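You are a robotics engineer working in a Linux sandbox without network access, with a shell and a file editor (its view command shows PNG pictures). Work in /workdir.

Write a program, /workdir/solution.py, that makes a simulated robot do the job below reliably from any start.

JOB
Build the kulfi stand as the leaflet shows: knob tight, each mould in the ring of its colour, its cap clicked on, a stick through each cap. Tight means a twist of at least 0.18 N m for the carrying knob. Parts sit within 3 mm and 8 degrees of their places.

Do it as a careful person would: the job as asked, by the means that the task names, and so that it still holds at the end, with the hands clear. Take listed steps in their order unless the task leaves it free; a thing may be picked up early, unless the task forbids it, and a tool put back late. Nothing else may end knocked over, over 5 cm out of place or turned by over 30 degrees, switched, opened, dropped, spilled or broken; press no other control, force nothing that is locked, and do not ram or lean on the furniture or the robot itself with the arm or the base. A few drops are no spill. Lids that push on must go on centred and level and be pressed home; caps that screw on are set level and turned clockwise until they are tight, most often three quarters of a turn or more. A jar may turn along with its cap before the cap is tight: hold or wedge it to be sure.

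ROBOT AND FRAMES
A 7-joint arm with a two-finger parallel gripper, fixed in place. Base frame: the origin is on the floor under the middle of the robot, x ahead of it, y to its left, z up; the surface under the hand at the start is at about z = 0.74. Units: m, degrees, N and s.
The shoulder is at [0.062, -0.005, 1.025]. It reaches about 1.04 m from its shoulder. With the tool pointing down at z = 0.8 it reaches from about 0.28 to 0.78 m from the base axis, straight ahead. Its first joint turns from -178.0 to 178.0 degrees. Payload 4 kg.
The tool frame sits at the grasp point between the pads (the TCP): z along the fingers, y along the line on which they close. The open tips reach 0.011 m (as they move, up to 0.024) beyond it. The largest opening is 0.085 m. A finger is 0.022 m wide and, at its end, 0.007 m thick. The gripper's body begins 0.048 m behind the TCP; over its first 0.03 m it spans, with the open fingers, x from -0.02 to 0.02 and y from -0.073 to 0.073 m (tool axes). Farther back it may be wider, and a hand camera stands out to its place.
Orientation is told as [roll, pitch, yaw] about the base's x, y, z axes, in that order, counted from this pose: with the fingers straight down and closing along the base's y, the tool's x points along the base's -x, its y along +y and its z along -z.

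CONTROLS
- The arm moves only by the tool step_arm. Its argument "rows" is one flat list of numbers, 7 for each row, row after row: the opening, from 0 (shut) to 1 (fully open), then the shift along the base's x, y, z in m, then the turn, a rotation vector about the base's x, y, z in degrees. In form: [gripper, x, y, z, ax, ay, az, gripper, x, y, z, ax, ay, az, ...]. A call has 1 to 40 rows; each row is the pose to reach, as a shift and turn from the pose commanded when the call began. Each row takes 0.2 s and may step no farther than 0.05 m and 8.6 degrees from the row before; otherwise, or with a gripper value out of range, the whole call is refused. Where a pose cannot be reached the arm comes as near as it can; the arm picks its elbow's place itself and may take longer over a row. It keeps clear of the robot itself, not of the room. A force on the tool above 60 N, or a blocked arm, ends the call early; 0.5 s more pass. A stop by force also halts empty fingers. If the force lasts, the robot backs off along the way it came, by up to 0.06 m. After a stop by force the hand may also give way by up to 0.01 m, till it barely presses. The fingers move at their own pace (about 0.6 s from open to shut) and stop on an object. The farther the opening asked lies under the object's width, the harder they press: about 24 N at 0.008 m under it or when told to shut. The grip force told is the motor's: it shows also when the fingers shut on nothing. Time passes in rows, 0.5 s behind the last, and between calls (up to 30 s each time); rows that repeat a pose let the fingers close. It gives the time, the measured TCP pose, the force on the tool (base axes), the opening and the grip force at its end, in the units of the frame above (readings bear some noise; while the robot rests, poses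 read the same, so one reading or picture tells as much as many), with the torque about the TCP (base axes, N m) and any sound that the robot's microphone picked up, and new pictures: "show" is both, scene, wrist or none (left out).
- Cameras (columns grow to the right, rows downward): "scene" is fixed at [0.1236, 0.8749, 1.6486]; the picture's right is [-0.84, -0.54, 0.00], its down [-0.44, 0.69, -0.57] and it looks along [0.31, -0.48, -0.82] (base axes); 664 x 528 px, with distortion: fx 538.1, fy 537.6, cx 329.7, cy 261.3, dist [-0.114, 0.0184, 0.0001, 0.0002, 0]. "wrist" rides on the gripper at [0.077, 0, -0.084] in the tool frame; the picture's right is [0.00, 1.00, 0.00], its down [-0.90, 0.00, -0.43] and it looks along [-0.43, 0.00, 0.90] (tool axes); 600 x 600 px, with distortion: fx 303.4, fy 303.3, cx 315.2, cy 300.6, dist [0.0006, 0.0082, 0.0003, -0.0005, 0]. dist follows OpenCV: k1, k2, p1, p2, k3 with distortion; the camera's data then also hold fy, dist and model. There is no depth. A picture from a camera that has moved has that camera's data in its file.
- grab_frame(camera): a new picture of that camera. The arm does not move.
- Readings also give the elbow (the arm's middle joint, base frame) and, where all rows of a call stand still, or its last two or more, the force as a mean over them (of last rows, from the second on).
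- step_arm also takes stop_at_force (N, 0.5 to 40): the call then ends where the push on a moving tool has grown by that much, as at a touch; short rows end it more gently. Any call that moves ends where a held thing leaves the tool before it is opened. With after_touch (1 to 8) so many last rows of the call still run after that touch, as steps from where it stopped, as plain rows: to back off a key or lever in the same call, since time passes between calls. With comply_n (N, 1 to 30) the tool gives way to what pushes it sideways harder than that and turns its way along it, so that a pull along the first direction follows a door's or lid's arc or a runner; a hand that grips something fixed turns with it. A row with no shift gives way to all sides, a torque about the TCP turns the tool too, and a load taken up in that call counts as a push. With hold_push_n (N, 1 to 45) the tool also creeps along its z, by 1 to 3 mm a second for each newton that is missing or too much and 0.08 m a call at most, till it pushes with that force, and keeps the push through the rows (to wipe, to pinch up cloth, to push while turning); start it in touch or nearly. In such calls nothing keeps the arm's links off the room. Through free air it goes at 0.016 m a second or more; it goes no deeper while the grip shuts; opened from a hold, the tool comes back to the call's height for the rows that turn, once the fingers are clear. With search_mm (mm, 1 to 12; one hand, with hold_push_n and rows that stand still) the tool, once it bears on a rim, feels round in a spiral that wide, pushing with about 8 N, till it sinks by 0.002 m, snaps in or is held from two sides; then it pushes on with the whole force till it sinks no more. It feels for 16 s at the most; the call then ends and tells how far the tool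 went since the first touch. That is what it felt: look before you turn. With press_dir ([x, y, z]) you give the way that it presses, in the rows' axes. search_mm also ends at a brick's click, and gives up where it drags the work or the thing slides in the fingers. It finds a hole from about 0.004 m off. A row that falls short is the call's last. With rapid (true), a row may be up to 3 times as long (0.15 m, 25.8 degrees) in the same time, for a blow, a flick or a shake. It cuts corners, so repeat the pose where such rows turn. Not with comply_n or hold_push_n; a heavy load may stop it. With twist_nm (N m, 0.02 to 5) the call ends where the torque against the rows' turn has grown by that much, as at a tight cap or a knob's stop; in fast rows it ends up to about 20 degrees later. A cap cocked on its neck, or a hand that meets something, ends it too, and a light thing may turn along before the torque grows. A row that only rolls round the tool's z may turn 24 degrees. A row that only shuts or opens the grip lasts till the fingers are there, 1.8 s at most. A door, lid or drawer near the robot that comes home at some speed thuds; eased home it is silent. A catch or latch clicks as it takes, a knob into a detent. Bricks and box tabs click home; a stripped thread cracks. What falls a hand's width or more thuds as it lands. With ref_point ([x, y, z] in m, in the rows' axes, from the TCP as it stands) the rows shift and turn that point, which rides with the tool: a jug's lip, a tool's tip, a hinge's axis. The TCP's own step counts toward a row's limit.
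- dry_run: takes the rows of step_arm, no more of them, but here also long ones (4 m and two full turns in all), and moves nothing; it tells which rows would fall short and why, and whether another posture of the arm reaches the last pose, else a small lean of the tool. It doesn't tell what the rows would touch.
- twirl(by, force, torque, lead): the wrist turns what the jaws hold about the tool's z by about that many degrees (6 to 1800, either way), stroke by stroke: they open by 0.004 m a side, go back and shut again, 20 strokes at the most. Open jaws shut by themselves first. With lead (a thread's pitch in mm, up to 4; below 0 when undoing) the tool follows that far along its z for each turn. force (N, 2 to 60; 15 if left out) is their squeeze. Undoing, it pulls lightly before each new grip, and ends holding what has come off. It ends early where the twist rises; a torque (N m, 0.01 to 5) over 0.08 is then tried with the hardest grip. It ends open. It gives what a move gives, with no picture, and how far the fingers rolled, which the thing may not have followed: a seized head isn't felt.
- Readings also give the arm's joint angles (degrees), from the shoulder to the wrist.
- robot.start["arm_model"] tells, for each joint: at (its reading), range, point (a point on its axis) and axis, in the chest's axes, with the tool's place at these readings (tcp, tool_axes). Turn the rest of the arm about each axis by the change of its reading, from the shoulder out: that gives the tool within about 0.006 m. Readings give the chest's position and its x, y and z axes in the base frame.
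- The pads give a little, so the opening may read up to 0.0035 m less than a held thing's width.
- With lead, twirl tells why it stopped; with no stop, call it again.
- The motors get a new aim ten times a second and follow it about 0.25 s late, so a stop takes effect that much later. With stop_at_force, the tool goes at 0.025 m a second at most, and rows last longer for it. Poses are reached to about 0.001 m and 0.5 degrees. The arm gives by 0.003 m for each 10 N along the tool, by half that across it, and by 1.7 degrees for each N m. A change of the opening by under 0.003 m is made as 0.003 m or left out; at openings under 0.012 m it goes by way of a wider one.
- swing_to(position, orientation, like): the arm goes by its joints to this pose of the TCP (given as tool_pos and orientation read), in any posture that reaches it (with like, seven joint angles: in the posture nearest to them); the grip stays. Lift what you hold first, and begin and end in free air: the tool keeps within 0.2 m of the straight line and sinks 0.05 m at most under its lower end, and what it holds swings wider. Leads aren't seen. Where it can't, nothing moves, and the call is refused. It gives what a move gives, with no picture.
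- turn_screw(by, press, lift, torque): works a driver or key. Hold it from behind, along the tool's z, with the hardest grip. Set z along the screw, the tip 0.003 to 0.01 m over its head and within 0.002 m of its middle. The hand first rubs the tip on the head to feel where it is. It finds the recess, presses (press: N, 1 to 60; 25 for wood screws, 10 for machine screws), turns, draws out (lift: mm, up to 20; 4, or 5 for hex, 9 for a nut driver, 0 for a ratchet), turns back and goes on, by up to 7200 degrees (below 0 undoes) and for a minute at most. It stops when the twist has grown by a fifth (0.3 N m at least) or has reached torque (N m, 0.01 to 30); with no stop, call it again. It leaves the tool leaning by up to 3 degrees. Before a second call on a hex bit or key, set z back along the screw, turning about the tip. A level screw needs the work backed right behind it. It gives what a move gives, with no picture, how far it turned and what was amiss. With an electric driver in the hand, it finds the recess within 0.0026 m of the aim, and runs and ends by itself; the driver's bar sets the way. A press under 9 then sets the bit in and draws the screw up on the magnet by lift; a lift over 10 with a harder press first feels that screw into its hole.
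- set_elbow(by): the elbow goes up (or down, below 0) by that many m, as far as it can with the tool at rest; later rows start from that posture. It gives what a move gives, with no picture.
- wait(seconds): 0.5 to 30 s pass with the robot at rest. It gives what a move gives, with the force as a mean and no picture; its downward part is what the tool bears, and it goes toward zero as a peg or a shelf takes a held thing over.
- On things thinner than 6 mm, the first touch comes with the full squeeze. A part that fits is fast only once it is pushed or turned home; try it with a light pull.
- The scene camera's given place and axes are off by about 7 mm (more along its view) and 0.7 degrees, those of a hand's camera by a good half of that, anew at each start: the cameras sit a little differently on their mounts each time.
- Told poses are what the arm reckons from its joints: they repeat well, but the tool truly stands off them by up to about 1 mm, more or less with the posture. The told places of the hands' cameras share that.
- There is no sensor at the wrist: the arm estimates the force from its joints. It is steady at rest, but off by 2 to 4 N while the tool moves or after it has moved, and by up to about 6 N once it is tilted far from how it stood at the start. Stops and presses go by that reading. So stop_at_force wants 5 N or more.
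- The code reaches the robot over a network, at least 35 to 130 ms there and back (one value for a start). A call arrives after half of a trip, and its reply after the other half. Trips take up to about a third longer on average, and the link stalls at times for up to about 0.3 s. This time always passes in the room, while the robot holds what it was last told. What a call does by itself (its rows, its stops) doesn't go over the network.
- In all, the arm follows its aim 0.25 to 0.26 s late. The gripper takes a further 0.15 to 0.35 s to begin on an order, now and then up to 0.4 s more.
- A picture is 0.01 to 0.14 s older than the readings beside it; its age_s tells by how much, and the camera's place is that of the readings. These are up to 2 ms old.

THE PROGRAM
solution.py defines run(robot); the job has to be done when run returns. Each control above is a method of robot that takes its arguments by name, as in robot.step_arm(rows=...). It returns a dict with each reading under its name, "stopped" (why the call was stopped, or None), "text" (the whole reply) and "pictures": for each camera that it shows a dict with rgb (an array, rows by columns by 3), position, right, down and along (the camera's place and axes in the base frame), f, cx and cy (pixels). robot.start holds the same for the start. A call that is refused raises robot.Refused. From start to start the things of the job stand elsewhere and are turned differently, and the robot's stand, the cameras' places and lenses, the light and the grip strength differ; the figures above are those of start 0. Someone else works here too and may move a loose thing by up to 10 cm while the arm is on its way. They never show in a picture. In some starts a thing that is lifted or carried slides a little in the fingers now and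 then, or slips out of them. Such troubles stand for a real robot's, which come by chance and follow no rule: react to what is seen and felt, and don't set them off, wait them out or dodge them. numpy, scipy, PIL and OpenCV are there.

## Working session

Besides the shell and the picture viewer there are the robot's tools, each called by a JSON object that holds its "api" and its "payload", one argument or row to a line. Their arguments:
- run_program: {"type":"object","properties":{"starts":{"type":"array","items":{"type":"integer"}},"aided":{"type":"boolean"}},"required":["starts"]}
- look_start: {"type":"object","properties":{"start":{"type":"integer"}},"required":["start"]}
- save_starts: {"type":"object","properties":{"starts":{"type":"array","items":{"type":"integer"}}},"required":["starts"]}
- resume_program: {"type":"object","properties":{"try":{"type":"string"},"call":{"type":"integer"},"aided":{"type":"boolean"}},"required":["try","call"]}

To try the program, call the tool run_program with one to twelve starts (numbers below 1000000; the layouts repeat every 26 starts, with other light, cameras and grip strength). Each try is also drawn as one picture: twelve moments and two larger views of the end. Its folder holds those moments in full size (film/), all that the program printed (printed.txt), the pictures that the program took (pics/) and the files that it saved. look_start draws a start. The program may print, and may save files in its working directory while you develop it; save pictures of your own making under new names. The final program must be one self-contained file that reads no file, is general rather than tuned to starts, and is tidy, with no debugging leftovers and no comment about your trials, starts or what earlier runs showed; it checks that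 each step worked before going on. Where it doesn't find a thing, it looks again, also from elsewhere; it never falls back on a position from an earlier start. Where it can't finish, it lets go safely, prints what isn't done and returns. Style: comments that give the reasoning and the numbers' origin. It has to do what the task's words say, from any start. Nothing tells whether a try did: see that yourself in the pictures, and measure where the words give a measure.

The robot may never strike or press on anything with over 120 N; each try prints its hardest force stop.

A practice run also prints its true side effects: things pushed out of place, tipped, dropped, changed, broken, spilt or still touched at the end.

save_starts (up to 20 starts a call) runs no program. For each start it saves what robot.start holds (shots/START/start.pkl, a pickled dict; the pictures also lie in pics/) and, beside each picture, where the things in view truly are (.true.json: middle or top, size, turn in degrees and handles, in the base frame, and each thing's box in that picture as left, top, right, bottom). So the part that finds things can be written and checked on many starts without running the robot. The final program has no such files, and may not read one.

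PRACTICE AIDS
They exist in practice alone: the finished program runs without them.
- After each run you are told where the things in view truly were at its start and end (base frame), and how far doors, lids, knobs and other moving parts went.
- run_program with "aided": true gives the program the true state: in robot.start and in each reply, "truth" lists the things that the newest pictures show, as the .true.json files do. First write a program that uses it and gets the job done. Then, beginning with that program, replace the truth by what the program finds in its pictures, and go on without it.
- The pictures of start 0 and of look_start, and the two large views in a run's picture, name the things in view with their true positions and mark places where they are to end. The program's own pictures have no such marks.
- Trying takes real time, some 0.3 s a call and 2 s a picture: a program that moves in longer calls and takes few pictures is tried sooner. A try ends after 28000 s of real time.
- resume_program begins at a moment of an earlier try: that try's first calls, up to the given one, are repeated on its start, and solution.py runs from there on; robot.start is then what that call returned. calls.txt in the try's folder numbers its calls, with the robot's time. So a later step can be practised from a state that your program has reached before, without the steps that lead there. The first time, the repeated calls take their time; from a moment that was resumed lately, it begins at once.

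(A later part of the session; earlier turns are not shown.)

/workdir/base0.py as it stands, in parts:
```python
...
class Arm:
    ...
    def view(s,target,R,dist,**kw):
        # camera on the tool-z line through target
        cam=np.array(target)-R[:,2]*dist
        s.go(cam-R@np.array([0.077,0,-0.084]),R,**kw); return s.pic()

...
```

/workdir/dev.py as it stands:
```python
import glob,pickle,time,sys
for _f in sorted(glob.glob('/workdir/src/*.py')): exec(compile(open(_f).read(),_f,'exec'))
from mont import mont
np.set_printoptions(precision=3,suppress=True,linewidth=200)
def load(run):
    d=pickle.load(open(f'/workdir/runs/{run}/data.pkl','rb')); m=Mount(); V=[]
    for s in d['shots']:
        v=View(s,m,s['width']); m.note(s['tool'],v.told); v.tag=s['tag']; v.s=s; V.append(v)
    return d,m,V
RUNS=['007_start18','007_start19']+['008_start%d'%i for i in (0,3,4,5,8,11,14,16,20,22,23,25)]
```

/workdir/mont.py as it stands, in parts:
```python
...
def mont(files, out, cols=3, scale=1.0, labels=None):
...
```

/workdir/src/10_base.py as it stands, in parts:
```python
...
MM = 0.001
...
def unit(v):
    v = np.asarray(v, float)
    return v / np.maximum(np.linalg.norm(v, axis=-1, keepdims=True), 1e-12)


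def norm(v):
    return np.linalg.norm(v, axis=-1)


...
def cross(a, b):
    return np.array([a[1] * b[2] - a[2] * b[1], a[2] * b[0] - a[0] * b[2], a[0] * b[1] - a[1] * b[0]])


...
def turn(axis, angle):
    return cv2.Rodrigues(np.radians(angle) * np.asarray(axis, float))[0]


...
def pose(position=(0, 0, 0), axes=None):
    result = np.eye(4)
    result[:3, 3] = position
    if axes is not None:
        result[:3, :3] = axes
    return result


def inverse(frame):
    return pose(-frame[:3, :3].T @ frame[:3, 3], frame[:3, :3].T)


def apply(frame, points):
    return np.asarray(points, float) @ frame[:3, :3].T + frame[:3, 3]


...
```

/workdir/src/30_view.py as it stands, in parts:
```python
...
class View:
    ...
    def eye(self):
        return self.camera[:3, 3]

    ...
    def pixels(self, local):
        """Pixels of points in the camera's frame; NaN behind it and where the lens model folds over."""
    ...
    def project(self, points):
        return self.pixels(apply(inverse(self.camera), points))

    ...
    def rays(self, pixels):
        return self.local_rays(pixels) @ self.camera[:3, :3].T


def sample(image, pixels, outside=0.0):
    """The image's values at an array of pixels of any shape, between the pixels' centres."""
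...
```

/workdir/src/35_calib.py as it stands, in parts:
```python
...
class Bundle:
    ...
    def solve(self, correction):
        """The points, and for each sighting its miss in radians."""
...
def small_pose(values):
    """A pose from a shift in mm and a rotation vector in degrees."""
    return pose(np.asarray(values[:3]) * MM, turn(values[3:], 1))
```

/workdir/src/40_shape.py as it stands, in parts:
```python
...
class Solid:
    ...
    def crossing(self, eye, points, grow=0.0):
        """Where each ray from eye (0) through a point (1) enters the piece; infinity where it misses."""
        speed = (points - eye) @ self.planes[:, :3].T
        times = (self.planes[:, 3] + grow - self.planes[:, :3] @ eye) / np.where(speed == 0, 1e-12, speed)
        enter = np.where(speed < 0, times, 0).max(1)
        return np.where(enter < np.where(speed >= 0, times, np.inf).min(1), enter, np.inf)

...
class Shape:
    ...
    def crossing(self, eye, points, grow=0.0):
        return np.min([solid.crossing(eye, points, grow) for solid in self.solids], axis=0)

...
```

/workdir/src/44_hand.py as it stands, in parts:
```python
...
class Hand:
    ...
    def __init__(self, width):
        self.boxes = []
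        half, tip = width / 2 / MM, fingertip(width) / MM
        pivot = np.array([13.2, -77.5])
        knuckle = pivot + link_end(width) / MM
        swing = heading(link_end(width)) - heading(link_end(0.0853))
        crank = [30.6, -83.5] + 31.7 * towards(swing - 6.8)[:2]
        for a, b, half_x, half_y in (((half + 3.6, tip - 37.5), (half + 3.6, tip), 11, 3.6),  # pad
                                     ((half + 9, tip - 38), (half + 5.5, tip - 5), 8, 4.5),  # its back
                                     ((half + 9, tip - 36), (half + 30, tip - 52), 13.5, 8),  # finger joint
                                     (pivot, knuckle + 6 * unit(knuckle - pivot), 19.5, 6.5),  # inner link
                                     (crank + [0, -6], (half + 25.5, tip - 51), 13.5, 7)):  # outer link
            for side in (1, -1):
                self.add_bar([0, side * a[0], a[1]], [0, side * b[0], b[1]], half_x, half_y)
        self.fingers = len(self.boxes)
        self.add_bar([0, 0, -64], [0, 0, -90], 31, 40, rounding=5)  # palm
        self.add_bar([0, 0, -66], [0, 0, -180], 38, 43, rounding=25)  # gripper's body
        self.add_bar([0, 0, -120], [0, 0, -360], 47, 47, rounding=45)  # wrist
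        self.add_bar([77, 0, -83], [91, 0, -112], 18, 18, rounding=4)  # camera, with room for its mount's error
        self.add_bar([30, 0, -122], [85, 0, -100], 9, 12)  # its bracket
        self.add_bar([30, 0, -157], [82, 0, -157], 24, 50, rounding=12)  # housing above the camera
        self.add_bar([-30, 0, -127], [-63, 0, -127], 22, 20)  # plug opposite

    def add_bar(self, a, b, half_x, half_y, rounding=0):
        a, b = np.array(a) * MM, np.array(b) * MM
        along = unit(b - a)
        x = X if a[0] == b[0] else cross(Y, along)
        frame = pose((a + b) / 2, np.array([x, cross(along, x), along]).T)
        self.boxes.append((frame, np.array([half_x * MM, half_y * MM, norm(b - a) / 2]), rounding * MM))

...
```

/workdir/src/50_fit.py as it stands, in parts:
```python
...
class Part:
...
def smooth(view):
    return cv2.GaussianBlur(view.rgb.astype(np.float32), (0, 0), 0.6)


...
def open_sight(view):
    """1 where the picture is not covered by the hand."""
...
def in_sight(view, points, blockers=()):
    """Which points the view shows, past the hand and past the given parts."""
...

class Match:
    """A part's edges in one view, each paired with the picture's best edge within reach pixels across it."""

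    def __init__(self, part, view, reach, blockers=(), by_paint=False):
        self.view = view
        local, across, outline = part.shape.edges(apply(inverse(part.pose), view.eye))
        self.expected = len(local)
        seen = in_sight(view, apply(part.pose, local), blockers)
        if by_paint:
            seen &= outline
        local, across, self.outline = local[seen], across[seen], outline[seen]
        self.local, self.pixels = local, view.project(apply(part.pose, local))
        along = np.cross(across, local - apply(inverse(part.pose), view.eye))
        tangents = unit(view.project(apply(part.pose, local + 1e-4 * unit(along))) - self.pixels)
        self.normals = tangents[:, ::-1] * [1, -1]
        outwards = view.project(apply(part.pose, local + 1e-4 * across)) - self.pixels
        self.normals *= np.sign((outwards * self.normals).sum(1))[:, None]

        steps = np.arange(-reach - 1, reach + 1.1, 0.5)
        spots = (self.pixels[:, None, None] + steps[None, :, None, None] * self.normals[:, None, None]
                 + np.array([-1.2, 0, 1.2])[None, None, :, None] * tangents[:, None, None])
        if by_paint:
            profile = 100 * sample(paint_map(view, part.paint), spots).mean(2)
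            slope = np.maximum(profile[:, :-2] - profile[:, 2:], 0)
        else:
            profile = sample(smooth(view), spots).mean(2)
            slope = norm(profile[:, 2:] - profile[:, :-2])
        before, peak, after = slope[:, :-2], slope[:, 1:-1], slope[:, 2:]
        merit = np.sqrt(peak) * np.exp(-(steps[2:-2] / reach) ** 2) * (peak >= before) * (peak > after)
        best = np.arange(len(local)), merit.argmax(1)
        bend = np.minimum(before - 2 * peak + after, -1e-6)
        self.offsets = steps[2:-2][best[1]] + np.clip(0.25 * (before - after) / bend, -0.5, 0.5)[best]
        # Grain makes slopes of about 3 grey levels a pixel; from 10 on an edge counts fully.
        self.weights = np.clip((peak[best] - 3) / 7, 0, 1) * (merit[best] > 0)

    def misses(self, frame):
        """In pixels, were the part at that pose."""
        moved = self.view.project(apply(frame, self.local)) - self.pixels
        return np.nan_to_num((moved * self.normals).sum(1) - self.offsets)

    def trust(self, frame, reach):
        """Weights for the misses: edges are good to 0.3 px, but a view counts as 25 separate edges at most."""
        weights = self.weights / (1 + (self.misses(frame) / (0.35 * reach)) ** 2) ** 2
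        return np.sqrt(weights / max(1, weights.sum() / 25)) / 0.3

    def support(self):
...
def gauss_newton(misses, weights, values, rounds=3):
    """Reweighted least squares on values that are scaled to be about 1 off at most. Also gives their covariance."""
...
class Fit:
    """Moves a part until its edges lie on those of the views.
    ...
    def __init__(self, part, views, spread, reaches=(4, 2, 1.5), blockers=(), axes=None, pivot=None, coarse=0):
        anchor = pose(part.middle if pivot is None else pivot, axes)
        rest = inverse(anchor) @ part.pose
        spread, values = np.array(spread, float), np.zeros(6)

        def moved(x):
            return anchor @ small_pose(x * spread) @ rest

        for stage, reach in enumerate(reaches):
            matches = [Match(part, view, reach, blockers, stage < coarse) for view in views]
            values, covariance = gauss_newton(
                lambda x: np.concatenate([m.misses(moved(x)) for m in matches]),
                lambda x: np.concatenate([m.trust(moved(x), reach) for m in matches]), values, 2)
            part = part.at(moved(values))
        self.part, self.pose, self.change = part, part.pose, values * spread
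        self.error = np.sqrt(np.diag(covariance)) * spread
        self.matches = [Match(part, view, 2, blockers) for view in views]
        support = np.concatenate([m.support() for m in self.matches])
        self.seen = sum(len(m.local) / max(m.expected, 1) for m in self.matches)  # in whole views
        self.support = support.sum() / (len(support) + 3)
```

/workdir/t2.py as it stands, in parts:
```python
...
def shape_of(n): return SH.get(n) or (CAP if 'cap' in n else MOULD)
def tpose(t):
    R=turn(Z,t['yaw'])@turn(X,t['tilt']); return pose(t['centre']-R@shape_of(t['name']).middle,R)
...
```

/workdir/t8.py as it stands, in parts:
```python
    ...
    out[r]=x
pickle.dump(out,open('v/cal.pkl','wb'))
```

View /workdir/v/a.png

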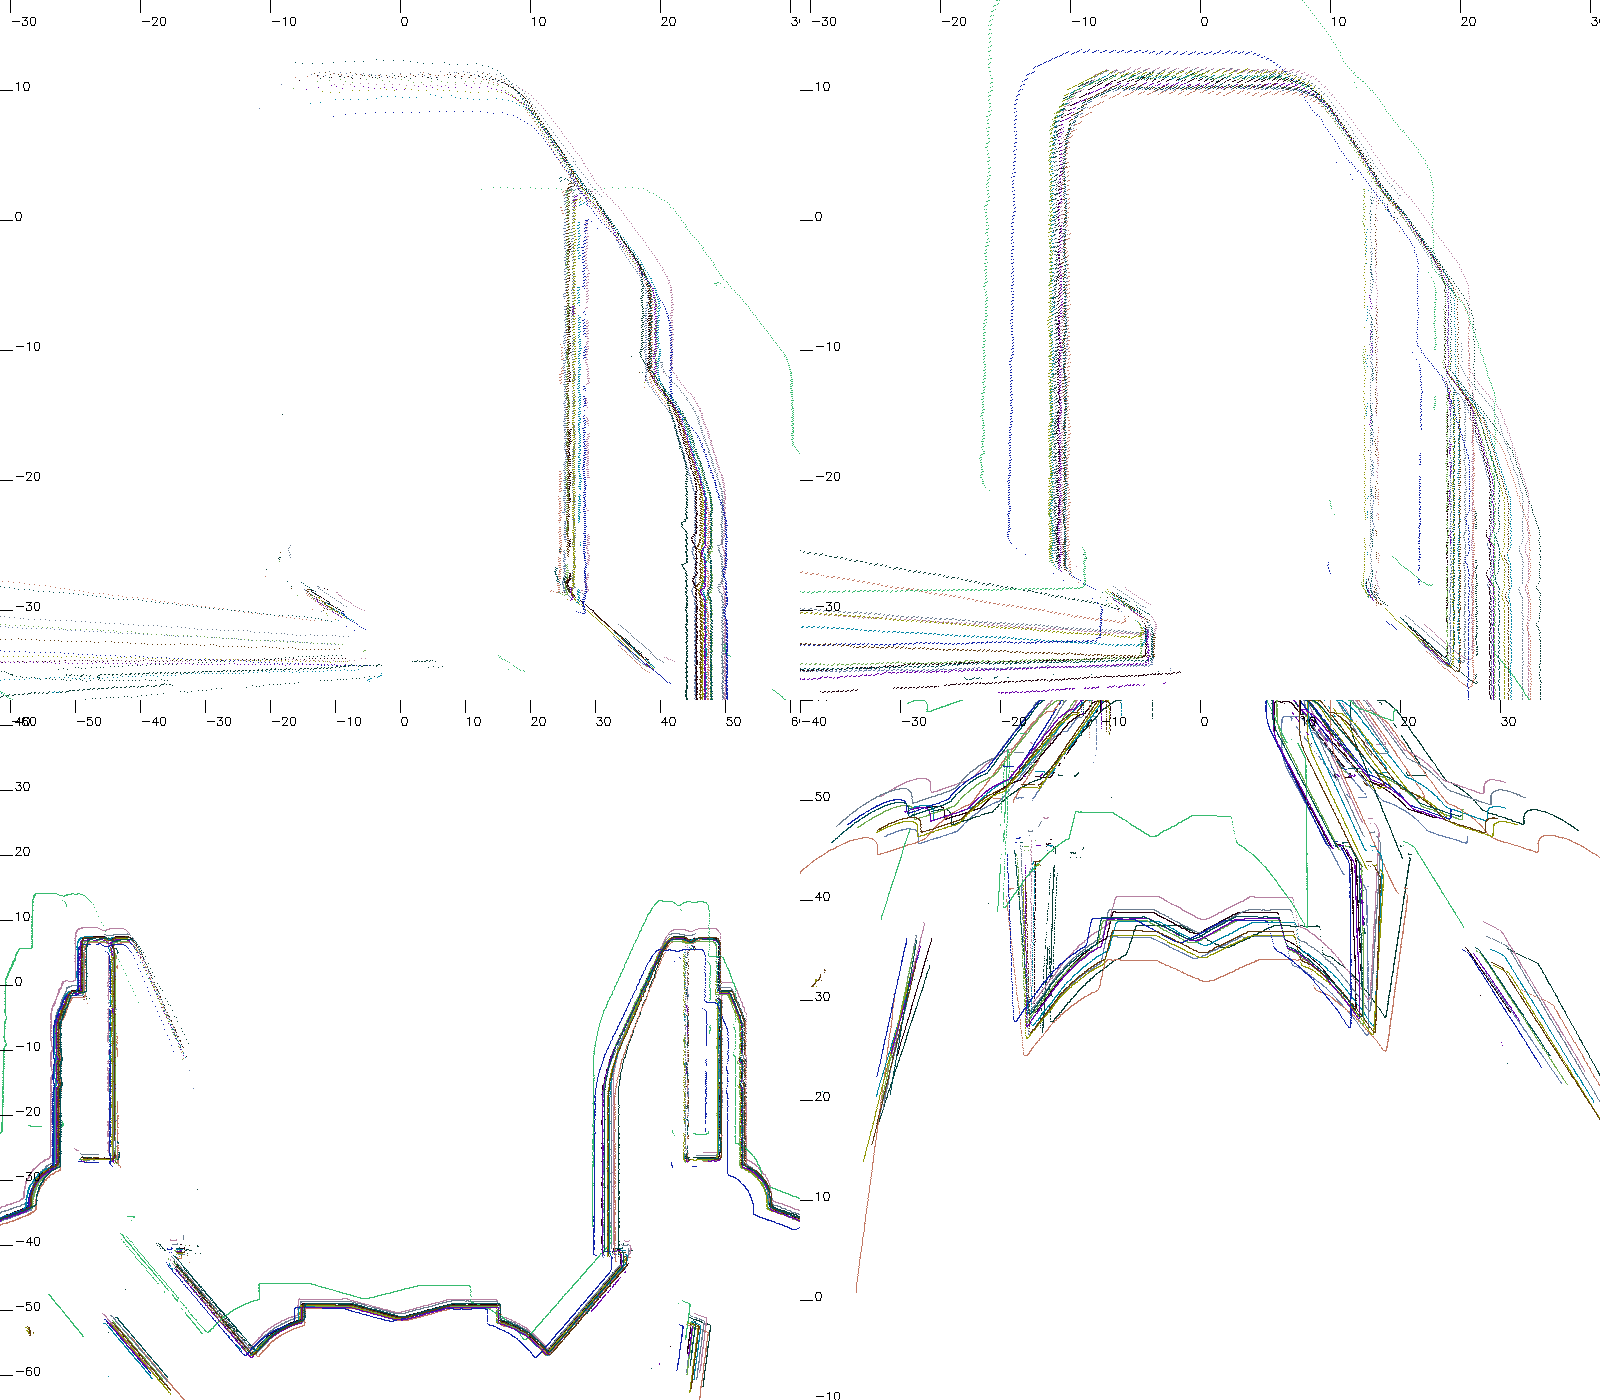

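```bash
cd /workdir && python3 - <<'E'
import re
s=open('src/44_hand.py').read()
s=s.replace('''        self.add_bar([0, 0, -64], [0, 0, -90], 31, 40, rounding=5)  # palm
''','''        self.add_bar([0, 0, -48], [0, 0, -70], 16, 22, rounding=3)  # palm
        self.add_bar([0, 0, -66], [0, 0, -90], 31, 40, rounding=5)  # its shoulders
''')
open('src/44_hand.py','w').write(s)
s=open('src/50_fit.py').read()
a=s.index('class Match:'); b=s.index('    def misses(self, frame):')
s=s[:a]+'''class Match:
    """Edge points of a thing at a pose, each paired with the image's best edge within reach pixels across it.

    The image is the view's picture, or a map of one paint, which has to fall off outwards.
    """

    def __init__(self, view, frame, local, across, reach, image):
        self.view, self.local, self.pixels = view, local, view.project(apply(frame, local))
        along = unit(np.cross(across, local - apply(inverse(frame), view.eye)))
        tangents = unit(view.project(apply(frame, local + 1e-4 * along)) - self.pixels)
        self.normals = tangents[:, ::-1] * [1, -1]
        outwards = view.project(apply(frame, local + 1e-4 * across)) - self.pixels
        self.normals *= np.sign((outwards * self.normals).sum(1))[:, None]

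        steps = np.arange(-reach - 1, reach + 1.1, 0.5)
        spots = (self.pixels[:, None, None] + steps[None, :, None, None] * self.normals[:, None, None]
                 + np.array([-1.2, 0, 1.2])[None, None, :, None] * tangents[:, None, None])
        profile = sample(image, spots).mean(2)
        slope = profile[:, :-2] - profile[:, 2:]
        slope = norm(slope) if image.ndim == 3 else 100 * np.maximum(slope, 0)
        before, peak, after = slope[:, :-2], slope[:, 1:-1], slope[:, 2:]
        merit = np.sqrt(peak) * np.exp(-(steps[2:-2] / reach) ** 2) * (peak >= before) * (peak > after)
        best = np.arange(len(local)), merit.argmax(1)
        bend = np.minimum(before - 2 * peak + after, -1e-6)
        self.offsets = steps[2:-2][best[1]] + np.clip(0.25 * (before - after) / bend, -0.5, 0.5)[best]
        # Grain makes slopes of about 3 grey levels a pixel; from 10 on an edge counts fully.
        self.weights = np.clip((peak[best] - 3) / 7, 0, 1) * (merit[best] > 0)

    @classmethod
    def of_part(cls, part, view, reach, blockers=(), by_paint=False):
        local, across, outline = part.shape.edges(apply(inverse(part.pose), view.eye))
        seen = in_sight(view, apply(part.pose, local), blockers) & (outline | (not by_paint))
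        match = cls(view, part.pose, local[seen], across[seen], reach,
                    paint_map(view, part.paint) if by_paint else smooth(view))
        match.share = seen.mean()
        return match

'''+s[b:]
s=s.replace('[Match(part, view, reach, blockers, stage','[Match.of_part(part, view, reach, blockers, stage').replace('[Match(part, view, 2,','[Match.of_part(part, view, 2,')
open('src/50_fit.py','w').write(s)
E
cat > t9.py <<'E'
from t2 import *
import copy
C=pickle.load(open('v/cal.pkl','rb'))
def edges(p):
    xb,zt,yo,xk,yk,zc,xp,zp=p
    L=[((xb,42.6,-24),(xb,42.6,4),-X),((-6,42.6,zt),(5,42.6,zt),Z),((11,yo,1),(11,yo,4.5),Y),((xk,yk,-18),(xk,yk,-8),Y),((9.5,44,zc),(9.5,48,zc),Z),((xp,9,zp),(xp,13.5,zp),Z)]
    P=[];A=[]
    for a,b,o in L:
        for s in (1,-1):
            P+=list(np.linspace(a,b,8)*[1,s,1]*MM); A+=[o*[1,s,1]]*8
    return np.array(P),np.array(A)
p0=np.array([-11,11,49.3,7.5,55.5,9.3,11,-49.5]); D=[]
for r in RUNS:
    d,m,V=load(r); V=V[:10]; v=copy.copy(V[0]); v.maps={}
    v.rgb=np.percentile([w.rgb for w in V],70,axis=0).astype(np.float32)
    dark=np.clip((0.75*np.median(v.rgb[300:450,250:380].max(2))-smooth(v).max(2))/30,0,1).astype(np.float32)
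    sp=np.array([4,4,4,.4,.4,.4]); x=np.zeros(6); P,A=edges(p0)
    for k,reach in enumerate((30,15,6,2.5,1.5)):
        m.correction=small_pose(x*sp); M=Match(v,v.tool,P,A,reach,dark if k<3 else smooth(v))
        def mis(y): m.correction=small_pose(y*sp); return M.misses(v.tool)
        x,cov=gauss_newton(mis,lambda y:(mis(y),M.trust(v.tool,reach))[1]*(1 if k>2 else .3),x)
    print(r,x*sp,x*sp-C[r],'res %.2f'%mis(x).std()); D.append((r,m,v,M,x*sp))
good=[k for k,(r,m,v,M,x) in enumerate(D) if r not in('008_start8','008_start20')]
def res(z):
    P,_=edges(z[:8]); out=[(z[:8]-p0)/3]
    for k,(r,m,v,M,x) in enumerate(D):
        y=z[8+6*k:14+6*k]; m.correction=small_pose(y); M.local=P
        out+=[M.misses(v.tool)/.5]
        out+=[(y-C[r])/[.3,.3,.3,.05,.05,.05]] if k in good else [y/sp]
    return np.concatenate(out)
R=least_squares(res,np.r_[p0,np.concatenate([x[4] for x in D])],loss='soft_l1'); z=R.x; res(z); print(z[:8])
for k,(r,m,v,M,x) in enumerate(D): y=z[8+6*k:14+6*k]; print(r,y,y-C[r],M.misses(v.tool).reshape(12,8).mean(1).round(1))
E
python3 t9.py
```

```text
007_start18 [-1.449  5.125  2.157  0.113 -0.049  0.484] [ 1.003  0.281 -0.175  0.153 -0.578  0.133] res 0.53
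007_start19 [ 6.367  1.61  -1.891  0.485 -0.384 -0.096] [ 0.685  0.837 -0.316  0.409 -0.438 -0.21 ] res 0.81
008_start0 [-2.586  4.234  4.595  0.247  0.29  -0.262] [-0.535  0.525 -0.436  0.237  0.228 -0.061] res 0.49
008_start3 [ 0.525 -0.916 -2.175  0.187 -0.244  0.286] [ 0.212  1.507 -0.392  0.326 -0.022 -0.087] res 0.41
008_start4 [ 0.647 -0.887 -6.908 -0.113  0.156  0.999] [ 0.463 -1.042  2.697  0.242  0.296  1.227] res 0.72
008_start5 [-0.965 -1.828 -5.027  0.438  0.087 -0.218] [-0.09   0.852 -0.859  0.305  0.042 -0.05 ] res 0.41
008_start8 [ 0.517 -0.562  2.175  0.38  -0.26  -0.281] [ 5.635  6.291  0.416  1.2   -0.689 -0.293] res 0.34
008_start11 [ 1.937  1.8    0.747  0.064 -0.102  0.004] [ 0.974  0.591  0.194  0.273 -0.329 -0.056] res 0.59
008_start14 [-3.565  1.507 -0.017  0.316  0.217  0.001] [-0.546  0.454 -0.51   0.431  0.262 -0.049] res 0.39
008_start16 [ 0.792  2.845 -1.009 -0.128  0.064 -0.212] [ 0.657  0.439 -0.202  0.273 -0.149  0.114] res 0.47
008_start20 [-3.229 -0.291 -0.43   0.325 -0.163 -0.294] [ 0.763 -0.637 -0.861  0.131  0.082 -0.314] res 0.61
008_start22 [-2.255  3.109  3.8    0.384  0.204  0.332] [ 0.348  0.292  0.189  0.166 -0.124  0.098] res 0.40
008_start23 [-1.245  3.386 -0.025  0.079  0.154 -0.218] [-0.456  0.923 -0.129  0.483  0.059 -0.096] res 0.43
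008_start25 [-5.08   0.833 -1.196  0.504  0.086  0.274] [-1.003  0.362 -0.805  0.273  0.282  0.018] res 0.65
[-10.947  10.62   49.047   6.693  55.792   9.324  13.046 -50.372]
007_start18 [-2.663  4.713  2.443 -0.115  0.499  0.361] [-0.21  -0.132  0.111 -0.075 -0.03   0.01 ] [-0.5  0.3 -0.6  0.4 -0.1  0.1 -0.1  0.2 -0.1 -0.2 -0.2  0.4]
007_start19 [ 5.558  0.921 -1.579  0.105  0.008 -0.086] [-0.124  0.148 -0.004  0.03  -0.045 -0.2  ] [-0.9  0.4  0.   1.4  0.1 -0.2 -0.3  0.5 -0.2 -0.4 -0.1  0.1]
008_start0 [-2.149  3.841  4.867  0.002  0.065 -0.2  ] [-0.098  0.131 -0.164 -0.008  0.003  0.001] [ 0.2 -0.1  0.4 -0.4  0.1  0.1  0.  -0.1 -0.1  0.2  0.2 -0.2]
008_start3 [ 0.525 -1.46  -1.885 -0.131 -0.229  0.313] [ 0.211  0.962 -0.103  0.008 -0.006 -0.06 ] [ 0.   0.3 -0.1  0.2 -0.  -0.  -0.1  0.1  0.2  0.2 -0.  -0.1]
008_start4 [ 1.166 -1.399 -6.626 -0.368 -0.078  1.072] [ 0.982 -1.554  2.979 -0.012  0.062  1.301] [ 0.6 -0.1 -1.2  0.1 -0.4  0.3  0.4 -0.1  0.6  0.1 -0.2  0.6]
008_start5 [-0.874 -2.426 -4.771  0.129  0.04  -0.202] [ 0.     0.254 -0.602 -0.004 -0.005 -0.034] [-0.1 -0.3  0.  -0.6  0.1  0.1 -0.  -0.1 -0.  -0.  -0.  -0. ]
008_start8 [ 0.5   -0.81   2.406  0.203 -0.259 -0.27 ] [ 5.618  6.042  0.647  1.023 -0.688 -0.282] [ 0.  -0.1 -0.3 -0.2 -0.  -0.   0.  -0.   0.1  0.2  0.1 -0.1]
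008_start11 [ 1.273  1.302  0.972 -0.213  0.227 -0.034] [ 0.31   0.093  0.419 -0.005 -0.    -0.094] [-0.   0.6 -0.2  0.6  0.1 -0.1 -0.1  0.2  0.2 -0.1  0.1 -0. ]
008_start14 [-3.014  0.857  0.258 -0.063 -0.032  0.07 ] [ 0.005 -0.196 -0.236  0.052  0.013  0.019] [-0.  -0.5 -0.2 -0.5  0.   0.  -0.  -0.1  0.1  0.1  0.  -0.2]
008_start16 [ 0.378  2.312 -0.672 -0.434  0.233 -0.318] [ 0.243 -0.093  0.134 -0.033  0.02   0.008] [-0.1 -0.1 -0.1  0.3 -0.  -0.1  0.1  0.1 -0.2 -0.3  0.   0.1]
008_start20 [-3.702 -0.741 -0.096  0.06  -0.011 -0.39 ] [ 0.291 -1.088 -0.528 -0.135  0.234 -0.41 ] [ 0.7  0.   1.1 -0.2  0.  -0.   0.2 -0.  -0.2  0.3  0.4 -0.3]
008_start22 [-2.576  2.808  4.041  0.198  0.335  0.277] [ 0.027 -0.01   0.43  -0.021  0.007  0.043] [ 0.2  0.   0.  -0.3  0.1  0.  -0.   0.  -0.   0.2 -0.   0.1]
008_start23 [-1.03   2.666  0.326 -0.347  0.079 -0.158] [-0.241  0.203  0.222  0.058 -0.017 -0.036] [-0.5 -0.5 -0.  -0.1 -0.1 -0.1 -0.1 -0.1 -0.2 -0.2  0.1 -0.3]
008_start25 [-4.54   0.33  -0.945  0.241 -0.195  0.304] [-0.463 -0.142 -0.555  0.01   0.     0.047] [ 0.6 -0.2  1.  -0.3 -0.   0.1  0.2 -0.1 -0.3  0.1  0.2 -0.2]
```

```bash
cd /workdir && cat >> t9.py <<'E'
ims=[]
for r,m,v,M,x in D:
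    print(r,v.focal,v.centre,v.dist)
    if r[9:] in('4','19','20','25'):
        im=cv2.convertScaleAbs(cv2.resize(v.rgb[325:560,130:500,::-1],None,fx=2.4,fy=2.4,interpolation=cv2.INTER_CUBIC),alpha=1.7)
        for q in (v.project(apply(v.tool,M.local))-[130,325]+.5)*2.4-.5: cv2.circle(im,(int(q[0]*16),int(q[1]*16)),18,(255,0,255),-1,cv2.LINE_AA,4)
        ims.append(im)
mont(ims,'v/a.png',2)
E
python3 t9.py | tail -14
```

```text
007_start18 [303.4 303.3] [315.2 300.6] [ 0.001  0.008  0.    -0.001  0.   ]
007_start19 [303.4 303.3] [315.2 300.6] [ 0.001  0.008  0.    -0.001  0.   ]
008_start0 [303.4 303.3] [315.2 300.6] [ 0.001  0.008  0.    -0.001  0.   ]
008_start3 [303.4 303.3] [315.2 300.6] [ 0.001  0.008  0.    -0.001  0.   ]
008_start4 [303.4 303.3] [315.2 300.6] [ 0.001  0.008  0.    -0.001  0.   ]
008_start5 [303.4 303.3] [315.2 300.6] [ 0.001  0.008  0.    -0.001  0.   ]
008_start8 [303.4 303.3] [315.2 300.6] [ 0.001  0.008  0.    -0.001  0.   ]
008_start11 [303.4 303.3] [315.2 300.6] [ 0.001  0.008  0.    -0.001  0.   ]
008_start14 [303.4 303.3] [315.2 300.6] [ 0.001  0.008  0.    -0.001  0.   ]
008_start16 [303.4 303.3] [315.2 300.6] [ 0.001  0.008  0.    -0.001  0.   ]
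008_start20 [303.4 303.3] [315.2 300.6] [ 0.001  0.008  0.    -0.001  0.   ]
008_start22 [303.4 303.3] [315.2 300.6] [ 0.001  0.008  0.    -0.001  0.   ]
008_start23 [303.4 303.3] [315.2 300.6] [ 0.001  0.008  0.    -0.001  0.   ]
008_start25 [303.4 303.3] [315.2 300.6] [ 0.001  0.008  0.    -0.001  0.   ]
```

View /workdir/v/a.png

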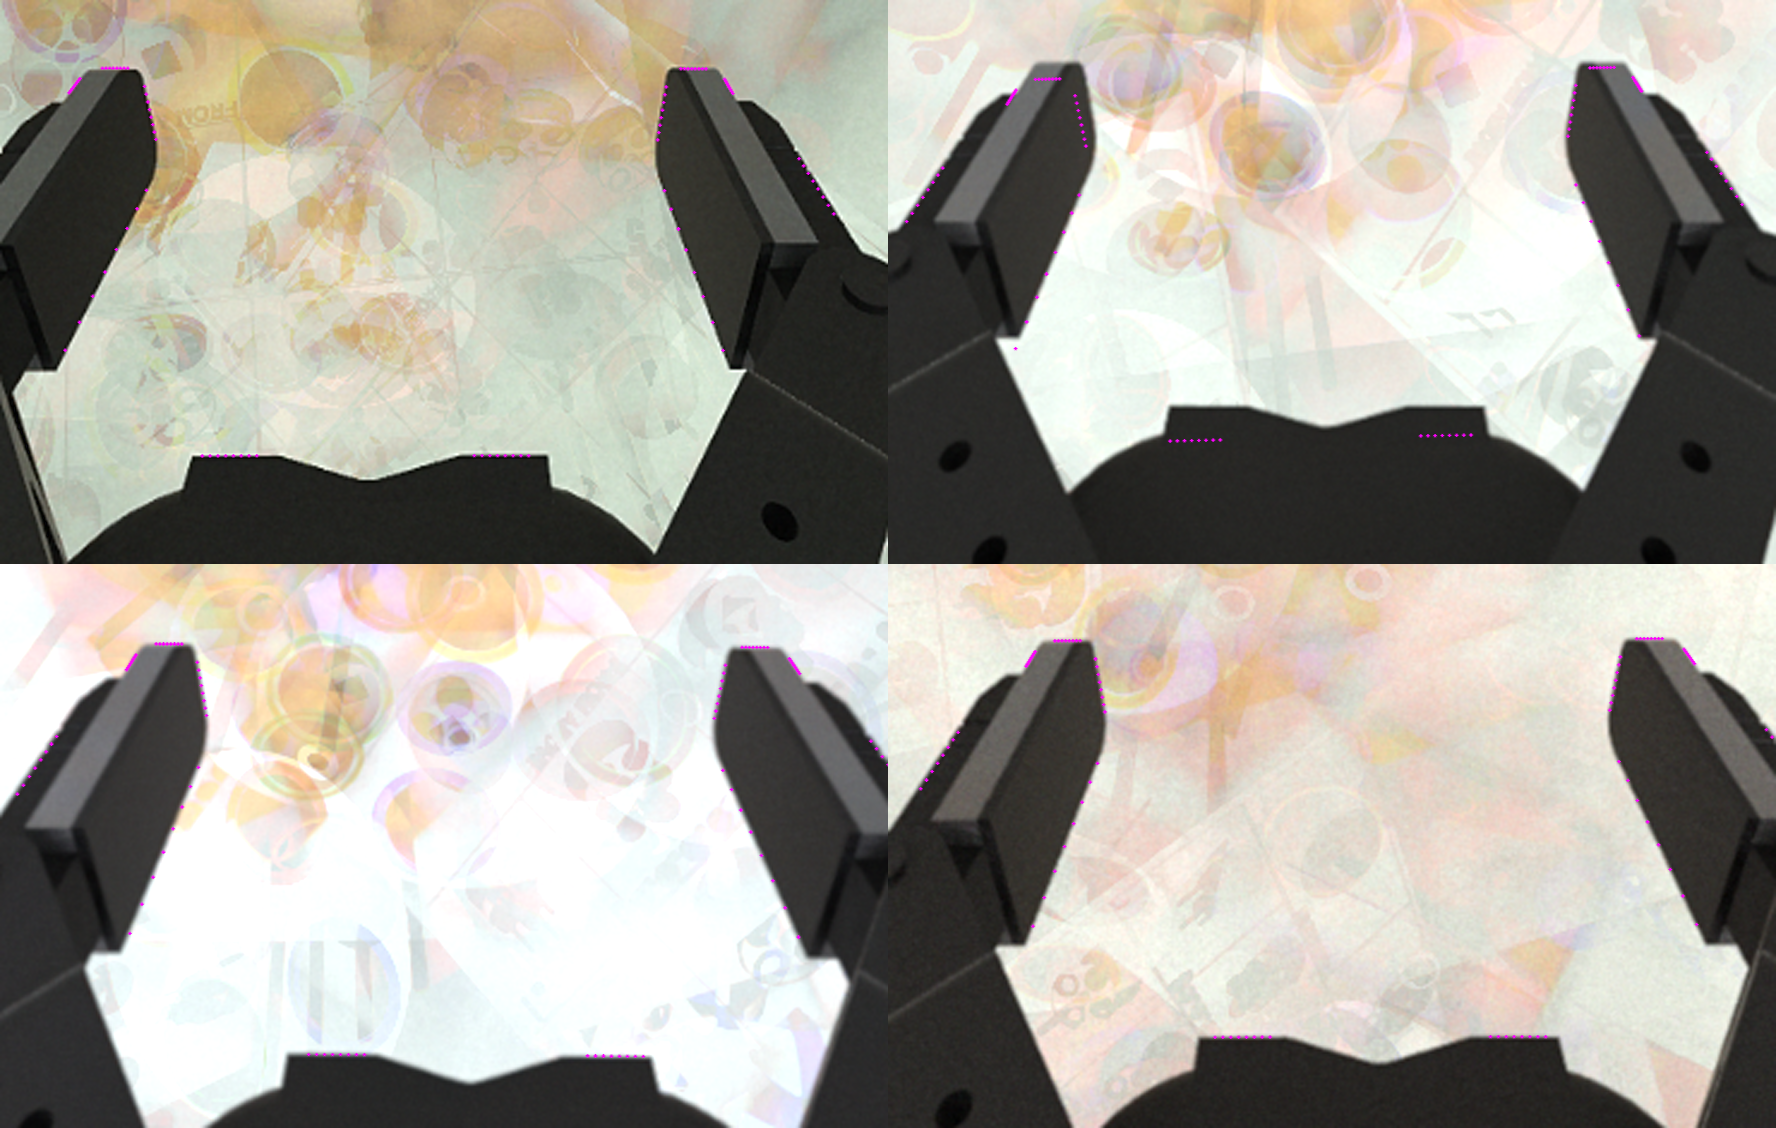

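```bash
cd /workdir && cat > t9.py <<'E'
from t2 import *
import copy
C=pickle.load(open('v/cal.pkl','rb'))
def edges(p):
    xb,zt,yo,xk,yk,zc,xp,zp=p
    L=[((xb,42.6,-24),(xb,42.6,4),-X),((-6,42.6,zt),(5,42.6,zt),Z),((11,yo,1),(11,yo,4.5),Y),((xk,yk,-18),(xk,yk,-8),Y),((9.5,44,zc),(9.5,48,zc),Z),((xp,9,zp),(xp,13.5,zp),Z)]
    P=[];A=[]
    for a,b,o in L:
        for s in (1,-1):
            P+=list(np.linspace(a,b,8)*[1,s,1]*MM); A+=[o*[1,s,1]]*8
    return np.array(P),np.array(A)
p0=np.array([-11,11,49.3,7.5,55.5,9.3,13,-50.4]); D=[]
for r in RUNS:
    d,m,V=load(r); V=V[:10]; v=copy.copy(V[0]); v.maps={}
    v.rgb=np.percentile([w.rgb for w in V],70,axis=0).astype(np.float32)
    dark=smooth(v).max(2)<0.68*np.median(v.rgb[300:450,250:380].max(2))
    sdf=(ndimage.distance_transform_edt(~dark)-ndimage.distance_transform_edt(dark)).astype(np.float32)
    sp=np.array([4,4,4,.4,.4,.4]); P,A=edges(p0)
    def f(y): m.correction=small_pose([*y,0,0,0]); return sample(sdf,v.project(apply(v.tool,P)))
    y=np.zeros(3)
    for _ in range(10):
        r0=f(y); J=np.array([f(y+.3*e)-r0 for e in np.eye(3)])/.3; y=y-np.linalg.lstsq(J.T,r0)[0]
    print(r,y,C[r][:3],'res %.2f'%f(y).std()); D.append([r,m,v,None])
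    D[-1].append(np.r_[y,0,0,0])
good=[k for k,x in enumerate(D) if x[0] not in('008_start8','008_start20','008_start3')]
def res(z):
    P,_=edges(z[:8]); out=[(z[:8]-p0)/3]
    for k,(r,m,v,M,x) in enumerate(D):
        y=z[8+6*k:14+6*k]; m.correction=small_pose(y); M.local=P
        out+=[M.misses(v.tool)*M.weights/.5]
        out+=[(y-C[r])/[.3,.3,.3,.05,.05,.05]] if k in good else [y/sp]
    return np.concatenate(out)
z=np.r_[p0,np.concatenate([x[4] for x in D])]
for reach in (3,2,1.5):
    for x in D: x[3]=Match(x[2],x[2].tool,*edges(z[:8]),reach,smooth(x[2]))
    z=least_squares(res,z,loss='soft_l1').x; res(z); print(z[:8])
for k,(r,m,v,M,x) in enumerate(D): y=z[8+6*k:14+6*k]; print(r,y,y-C[r],M.misses(v.tool).reshape(12,8).mean(1).round(1)); C[r]=y
pickle.dump(C,open('v/cal2.pkl','wb'))
E
python3 t9.py
cat > t10.py <<'E'
from t2 import *
C=pickle.load(open('v/cal2.pkl','rb'))
for r in RUNS[:6]:
    t0=time.time(); d,m,V=load(r); V=V[:31] if r<'008' else V[:10]; x=np.r_[C[r],0,0,0,0]
    f0,c0,d0=V[0].focal.copy(),V[0].centre.copy(),V[0].dist.copy()
    def setx(x):
        m.correction=small_pose(x[:6])
        for v in V: v.focal=f0+x[6]; v.centre=c0+x[7:9]; v.dist=d0+[x[9],0,0,0,0]
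    setx(x)
    P=[Part(t['name'],shape_of(t['name']),None,tpose(t)) for t in d['truth'] if t['tilt']<2]
    ms=np.array([4,4,4,.5,.5,.5,3,3,3,.02]); ps=np.array([2,2,2,1,1,1])
    for reach in (3,2,1.5):
        F=[Fit(p,V,ps,(reach,),[q for q in P if q is not p]) for p in P]; P=[f.part for f in F]
        H=np.eye(10); g=x/ms
        for p in P:
            M=[k for k in (Match.of_part(p,v,reach,[q for q in P if q is not p]) for v in V) if len(k.local)>5]
            def mis(y):
                setx(x+y[:10]*ms); T=pose(p.middle)@small_pose(y[10:]*ps)@pose(-p.middle)@p.pose
                return np.concatenate([k.misses(T) for k in M])
            r0=mis(np.zeros(16)); w=np.concatenate([k.trust(p.pose,reach) for k in M])
            J=np.array([mis(1e-3*e)-r0 for e in np.eye(16)])*w/1e-3; r0=r0*w; setx(x)
            A=J@J.T; b=J@r0; S=A[:10,10:]@np.linalg.inv(A[10:,10:]+np.eye(6))
            H+=A[:10,:10]-S@A[10:,:10]; g=g+b[:10]-S@b[10:]
        x=x-np.linalg.solve(H,g)*ms; setx(x)
    print(r,x[:6]-C[r],x[6:],flush=True)
E
sed -i 's/self.seen = sum(len(m.local) \/ max(m.expected, 1) for m in self.matches)/self.seen = sum(m.share for m in self.matches)/' src/50_fit.py
python3 t10.py
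```

```text
007_start18 [-1.891  5.016  2.521] [-2.452  4.844  2.332] res 1.31
007_start19 [ 5.747  0.778 -1.651] [ 5.682  0.773 -1.575] res 0.81
008_start0 [-1.73   3.896  4.846] [-2.051  3.71   5.031] res 0.90
008_start3 [-0.214 -1.267 -2.047] [ 0.314 -2.422 -1.782] res 0.79
008_start4 [-0.248  0.558 -9.159] [ 0.184  0.155 -9.605] res 0.93
008_start5 [-0.523 -2.626 -4.79 ] [-0.874 -2.68  -4.168] res 0.79
008_start8 [ 0.305 -1.046  2.46 ] [-5.118 -6.853  1.759] res 1.01
008_start11 [1.797 1.744 0.949] [0.963 1.209 0.553] res 0.74
008_start14 [-3.076  0.981  0.204] [-3.019  1.054  0.494] res 0.66
008_start16 [ 1.202  3.08  -0.76 ] [ 0.135  2.406 -0.807] res 0.84
008_start20 [-3.255 -0.744 -0.02 ] [-3.992  0.346  0.432] res 1.05
008_start22 [-2.078  2.584  4.119] [-2.603  2.818  3.611] res 1.01
008_start23 [-0.649  3.327  0.407] [-0.79   2.463  0.104] res 0.91
008_start25 [-5.176 -0.043 -1.003] [-4.077  0.471 -0.39 ] res 0.82
[-11.084  10.742  49.028   7.495  55.511   9.13   12.806 -50.38 ]
[-10.981  10.708  48.975   7.735  55.377   9.179  11.904 -49.839]
[-10.977  10.744  48.969   8.305  55.053   9.225  10.775 -49.171]
007_start18 [-2.721  4.804  2.451 -0.096  0.519  0.399] [-0.269 -0.04   0.119 -0.057 -0.01   0.048] [-0.   0.2 -0.1  0.2 -0.1  0.2  0.1  0.1 -0.2  0.1 -0.1  0.2]
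007_start19 [ 5.613  0.958 -1.644  0.11   0.041  0.086] [-0.069  0.186 -0.069  0.034 -0.012 -0.028] [-0.5 -0.1 -0.2 -0.3  0.1 -0.1 -0.3 -0.   0.   0.1 -0.1 -0. ]
008_start0 [-2.112  3.833  4.886  0.012  0.053 -0.246] [-0.061  0.124 -0.145  0.002 -0.009 -0.045] [-0.  -0.1 -0.2  0.   0.  -0.   0.1  0.1  0.1 -0.1  0.1 -0.2]
008_start3 [ 0.505 -1.179 -1.812  0.004 -0.232  0.296] [ 0.192  1.243 -0.03   0.142 -0.01  -0.077] [ 0.1  0.3  0.2  0.  -0.  -0.1 -0.   0.2  0.   0.1 -0.1  0.1]
008_start4 [-0.111 -0.143 -9.297 -0.394 -0.137 -0.109] [-0.295 -0.298  0.308 -0.038  0.003  0.119] [ 0.  -0.2 -0.3  0.   0.2  0.  -0.1  0.1 -0.1 -0.1  0.   0.1]
008_start5 [-0.856 -2.351 -4.669  0.13   0.053 -0.168] [ 0.018  0.329 -0.501 -0.003  0.008 -0.001] [-0.  -0.1 -0.2  0.   0.1  0.1 -0.  -0.1  0.1 -0.1 -0.  -0. ]
008_start8 [ 0.428 -1.01   2.521  0.103 -0.225 -0.295] [ 5.546  5.842  0.762  0.923 -0.655 -0.306] [ 0.  -0.1 -0.2  0.2 -0.1 -0.1  0.1  0.1  0.  -0.1  0.1 -0.1]
008_start11 [ 1.269  1.317  1.018 -0.211  0.232  0.009] [ 0.306  0.108  0.465 -0.002  0.005 -0.051] [ 0.2  0.5  0.3  0.5  0.1 -0.1 -0.1  0.1  0.1 -0.1  0.1 -0. ]
008_start14 [-2.994  0.903  0.306 -0.053 -0.036  0.061] [ 0.025 -0.151 -0.188  0.062  0.009  0.011] [-0.1 -0.2 -0.3 -0.1 -0.  -0.   0.  -0.   0.1  0.1 -0.  -0.1]
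008_start16 [ 0.366  2.362 -0.703 -0.422  0.232 -0.312] [ 0.231 -0.044  0.103 -0.021  0.019  0.014] [ 0.  -0.  -0.1  0.  -0.  -0.1  0.1  0.1 -0.1 -0.1  0.   0. ]
008_start20 [-3.58  -0.867  0.01  -0.015 -0.049 -0.421] [ 0.412 -1.214 -0.422 -0.21   0.196 -0.441] [ 0.5  0.1  0.4  0.2 -0.  -0.   0.2 -0.   0.   0.1  0.4 -0.3]
008_start22 [-2.604  2.813  4.129  0.199  0.33   0.253] [-0.002 -0.005  0.518 -0.019  0.002  0.019] [-0.1 -0.1 -0.1 -0.2 -0.1 -0.1  0.   0.1 -0.1  0.1  0.1 -0. ]
008_start23 [-1.019  2.672  0.317 -0.365  0.087 -0.157] [-0.23   0.21   0.212  0.04  -0.009 -0.035] [-0.4 -0.4 -0.1 -0.2 -0.1 -0.1 -0.  -0.2  0.  -0.1  0.1 -0.2]
008_start25 [-4.508  0.339 -0.923  0.231 -0.211  0.254] [-0.431 -0.132 -0.533  0.    -0.016 -0.002] [ 0.1  0.2 -0.1  0.3 -0.   0.2  0.1 -0.   0.1 -0.1  0.   0. ]
007_start18 [ 0.087 -0.14  -0.116  0.054 -0.033 -0.024] [ 0.214 -0.406 -0.193  0.   ]
007_start19 [ 0.022 -0.243  0.282  0.055 -0.032  0.028] [-0.538 -0.24  -0.584  0.002]
008_start0 [-0.148 -0.161 -0.779 -0.023 -0.041  0.048] [ 0.925 -0.519  0.068  0.   ]
008_start3 [-0.384 -0.42  -0.332  0.025 -0.093  0.065] [ 0.39  -0.83  -0.425  0.001]
008_start4 [-0.507  0.058 -0.799  0.061  0.033 -0.073] [ 0.406 -0.403 -0.35   0.001]
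008_start5 [ 0.182 -0.297 -0.355 -0.037 -0.038  0.   ] [ 0.97  -0.056  0.253  0.   ]
```

```bash
cd /workdir && git init -q 2>/dev/null; mv src/35_calib.py v/35_calib_sift.py; cat >> src/10_base.py <<'E'


def small_pose(values):
    """A pose from a shift in mm and a rotation vector in degrees."""
    return pose(np.asarray(values[:3]) * MM, turn(values[3:], 1))
E
cat > t11.py <<'E'
from t2 import *
C=pickle.load(open('v/cal2.pkl','rb')); S={}
for r in RUNS:
    d,m,V=load(r); V=V[:10]; m.correction=small_pose(C[r])
    P=[Part(t['name'],shape_of(t['name']),None,tpose(t)) for t in d['truth'] if t['tilt']<2 or t['tilt']>178]
    allpx=np.concatenate([v.rgb[:340:4,::4].reshape(-1,3) for v in V]).astype(float); gr=allpx[(np.ptp(allpx,axis=1)<0.25*allpx.max(1))]; ref=np.median(gr,0); print(r,ref,[int(np.median(v.rgb[:340].max(2))) for v in V])
    for v in V:
        im=smooth(v)/ref.astype(np.float32)*np.float32([.95,1,.98]); hsv=cv2.cvtColor(im,cv2.COLOR_RGB2HSV); hsv[...,0]=(hsv[...,0]+60)%360-60
        px=np.mgrid[2:598:4,2:500:4].reshape(2,-1).T; px=px[sample(open_sight(v),px)>0]; rays=v.rays(px)
        T=np.array([p.shape.crossing(apply(inverse(p.pose),v.eye),apply(inverse(p.pose),v.eye+rays),-1.2*MM) if np.isfinite(v.project(p.middle)).all() and np.abs(v.project(p.middle)-300).max()<330 else np.full(len(px),np.inf) for p in P])
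        for k,p in enumerate(P):
            s=(T.argmin(0)==k)&np.isfinite(T[k]); 
            if s.sum()>15: S.setdefault(p.name,[]).append(hsv[px[s,1],px[s,0]])
        h=hsv[px[:,1],px[:,0]][np.isinf(T.min(0))]; S.setdefault('wood',[]).append(h[(h[:,0]>20)&(h[:,0]<60)&(h[:,1]>.25)]); S.setdefault('grey',[]).append(h[h[:,1]<.2])
for n in sorted(S):
    a=np.concatenate(S[n]); print('%-18s'%n,np.percentile(a[:,0],[3,15,50,85,97]).round(),np.percentile(a[:,1],[3,15,50,85,97]).round(2),np.percentile(a[:,2],[3,15,50,85,97]).round(2))
E
python3 t11.py
```

```text
007_start18 [118. 129. 127.] [129, 144, 149, 130, 117, 127, 123, 145, 111, 119]
007_start19 [ 99. 106.  98.] [90, 116, 132, 102, 103, 109, 118, 121, 92, 90]
008_start0 [111. 116. 111.] [119, 123, 133, 109, 123, 124, 113, 126, 115, 108]
008_start3 [118. 127. 124.] [120, 129, 128, 134, 123, 121, 117, 129, 131, 128]
008_start4 [120. 125. 120.] [123, 132, 130, 118, 119, 120, 130, 135, 131, 128]
008_start5 [146. 155. 150.] [145, 142, 151, 161, 163, 150, 151, 155, 150, 160]
008_start8 [115. 116. 109.] [115, 118, 141, 124, 111, 115, 117, 126, 107, 116]
008_start11 [117. 121. 117.] [121, 125, 131, 114, 123, 125, 123, 133, 119, 107]
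008_start14 [118. 118. 106.] [114, 117, 130, 125, 117, 110, 121, 139, 114, 124]
008_start16 [137. 137. 124.] [129, 146, 141, 136, 139, 142, 143, 153, 125, 132]
008_start20 [123. 129. 129.] [119, 128, 130, 126, 123, 136, 134, 156, 119, 126]
008_start22 [102. 111. 109.] [113, 106, 112, 117, 104, 114, 113, 116, 107, 106]
008_start23 [126. 134. 128.] [133, 128, 141, 139, 134, 136, 142, 151, 131, 119]
008_start25 [127. 129. 122.] [117, 129, 133, 131, 133, 136, 123, 152, 123, 137]
bamboo stick       [33. 35. 37. 39. 41.] [0.31 0.4  0.47 0.55 0.65] [0.49 0.62 0.73 0.92 1.16]
blue mould         [214. 219. 221. 228. 238.] [0.18 0.41 0.7  0.94 0.98] [0.19 0.27 0.48 0.78 1.06]
carrying knob      [  4.  34. 208. 239. 266.] [0.02 0.05 0.07 0.23 0.51] [0.11 0.18 0.29 0.53 0.7 ]
drip dish          [199. 211. 214. 218. 222.] [0.12 0.15 0.17 0.19 0.22] [0.35 0.49 0.63 0.75 0.81]
green mould        [ 99. 120. 127. 130. 132.] [0.28 0.46 0.59 0.86 0.94] [0.11 0.21 0.46 0.66 0.8 ]
green mould cap    [ 94. 124. 130. 132. 137.] [0.26 0.39 0.58 0.63 0.71] [0.37 0.65 0.86 1.02 1.2 ]
grey               [ 17.  64. 158. 172. 214.] [0.01 0.03 0.05 0.06 0.08] [0.58 0.82 1.03 1.21 1.35]
holder plate       [ -1.  33. 164. 222. 240.] [0.01 0.02 0.05 0.41 0.58] [0.33 0.66 1.08 1.42 1.55]
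kulfi stand        [-32. 165. 225. 251. 282.] [0.01 0.02 0.04 0.06 0.09] [0.46 0.57 0.77 1.72 2.16]
red mould          [-1.  1.  3.  9. 16.] [0.53 0.71 0.83 0.95 0.99] [0.18 0.31 0.57 0.9  1.07]
red mould cap      [-4. -0.  2.  3. 11.] [0.36 0.56 0.72 0.77 0.87] [0.53 0.85 1.17 1.31 1.43]
spacer tube        [ 15.  33.  36. 156. 245.] [0.02 0.04 0.42 0.48 0.53] [0.19 0.5  0.82 0.98 1.59]
wood               [31. 33. 34. 36. 40.] [0.33 0.38 0.43 0.48 0.59] [0.53 0.78 1.03 1.17 1.28]
yellow mould       [35. 38. 42. 44. 45.] [0.54 0.76 0.9  0.99 1.  ] [0.35 0.46 0.73 1.08 1.34]
yellow mould cap   [40. 43. 44. 46. 46.] [0.43 0.71 0.83 0.88 0.94] [0.54 0.87 1.17 1.33 1.41]
```

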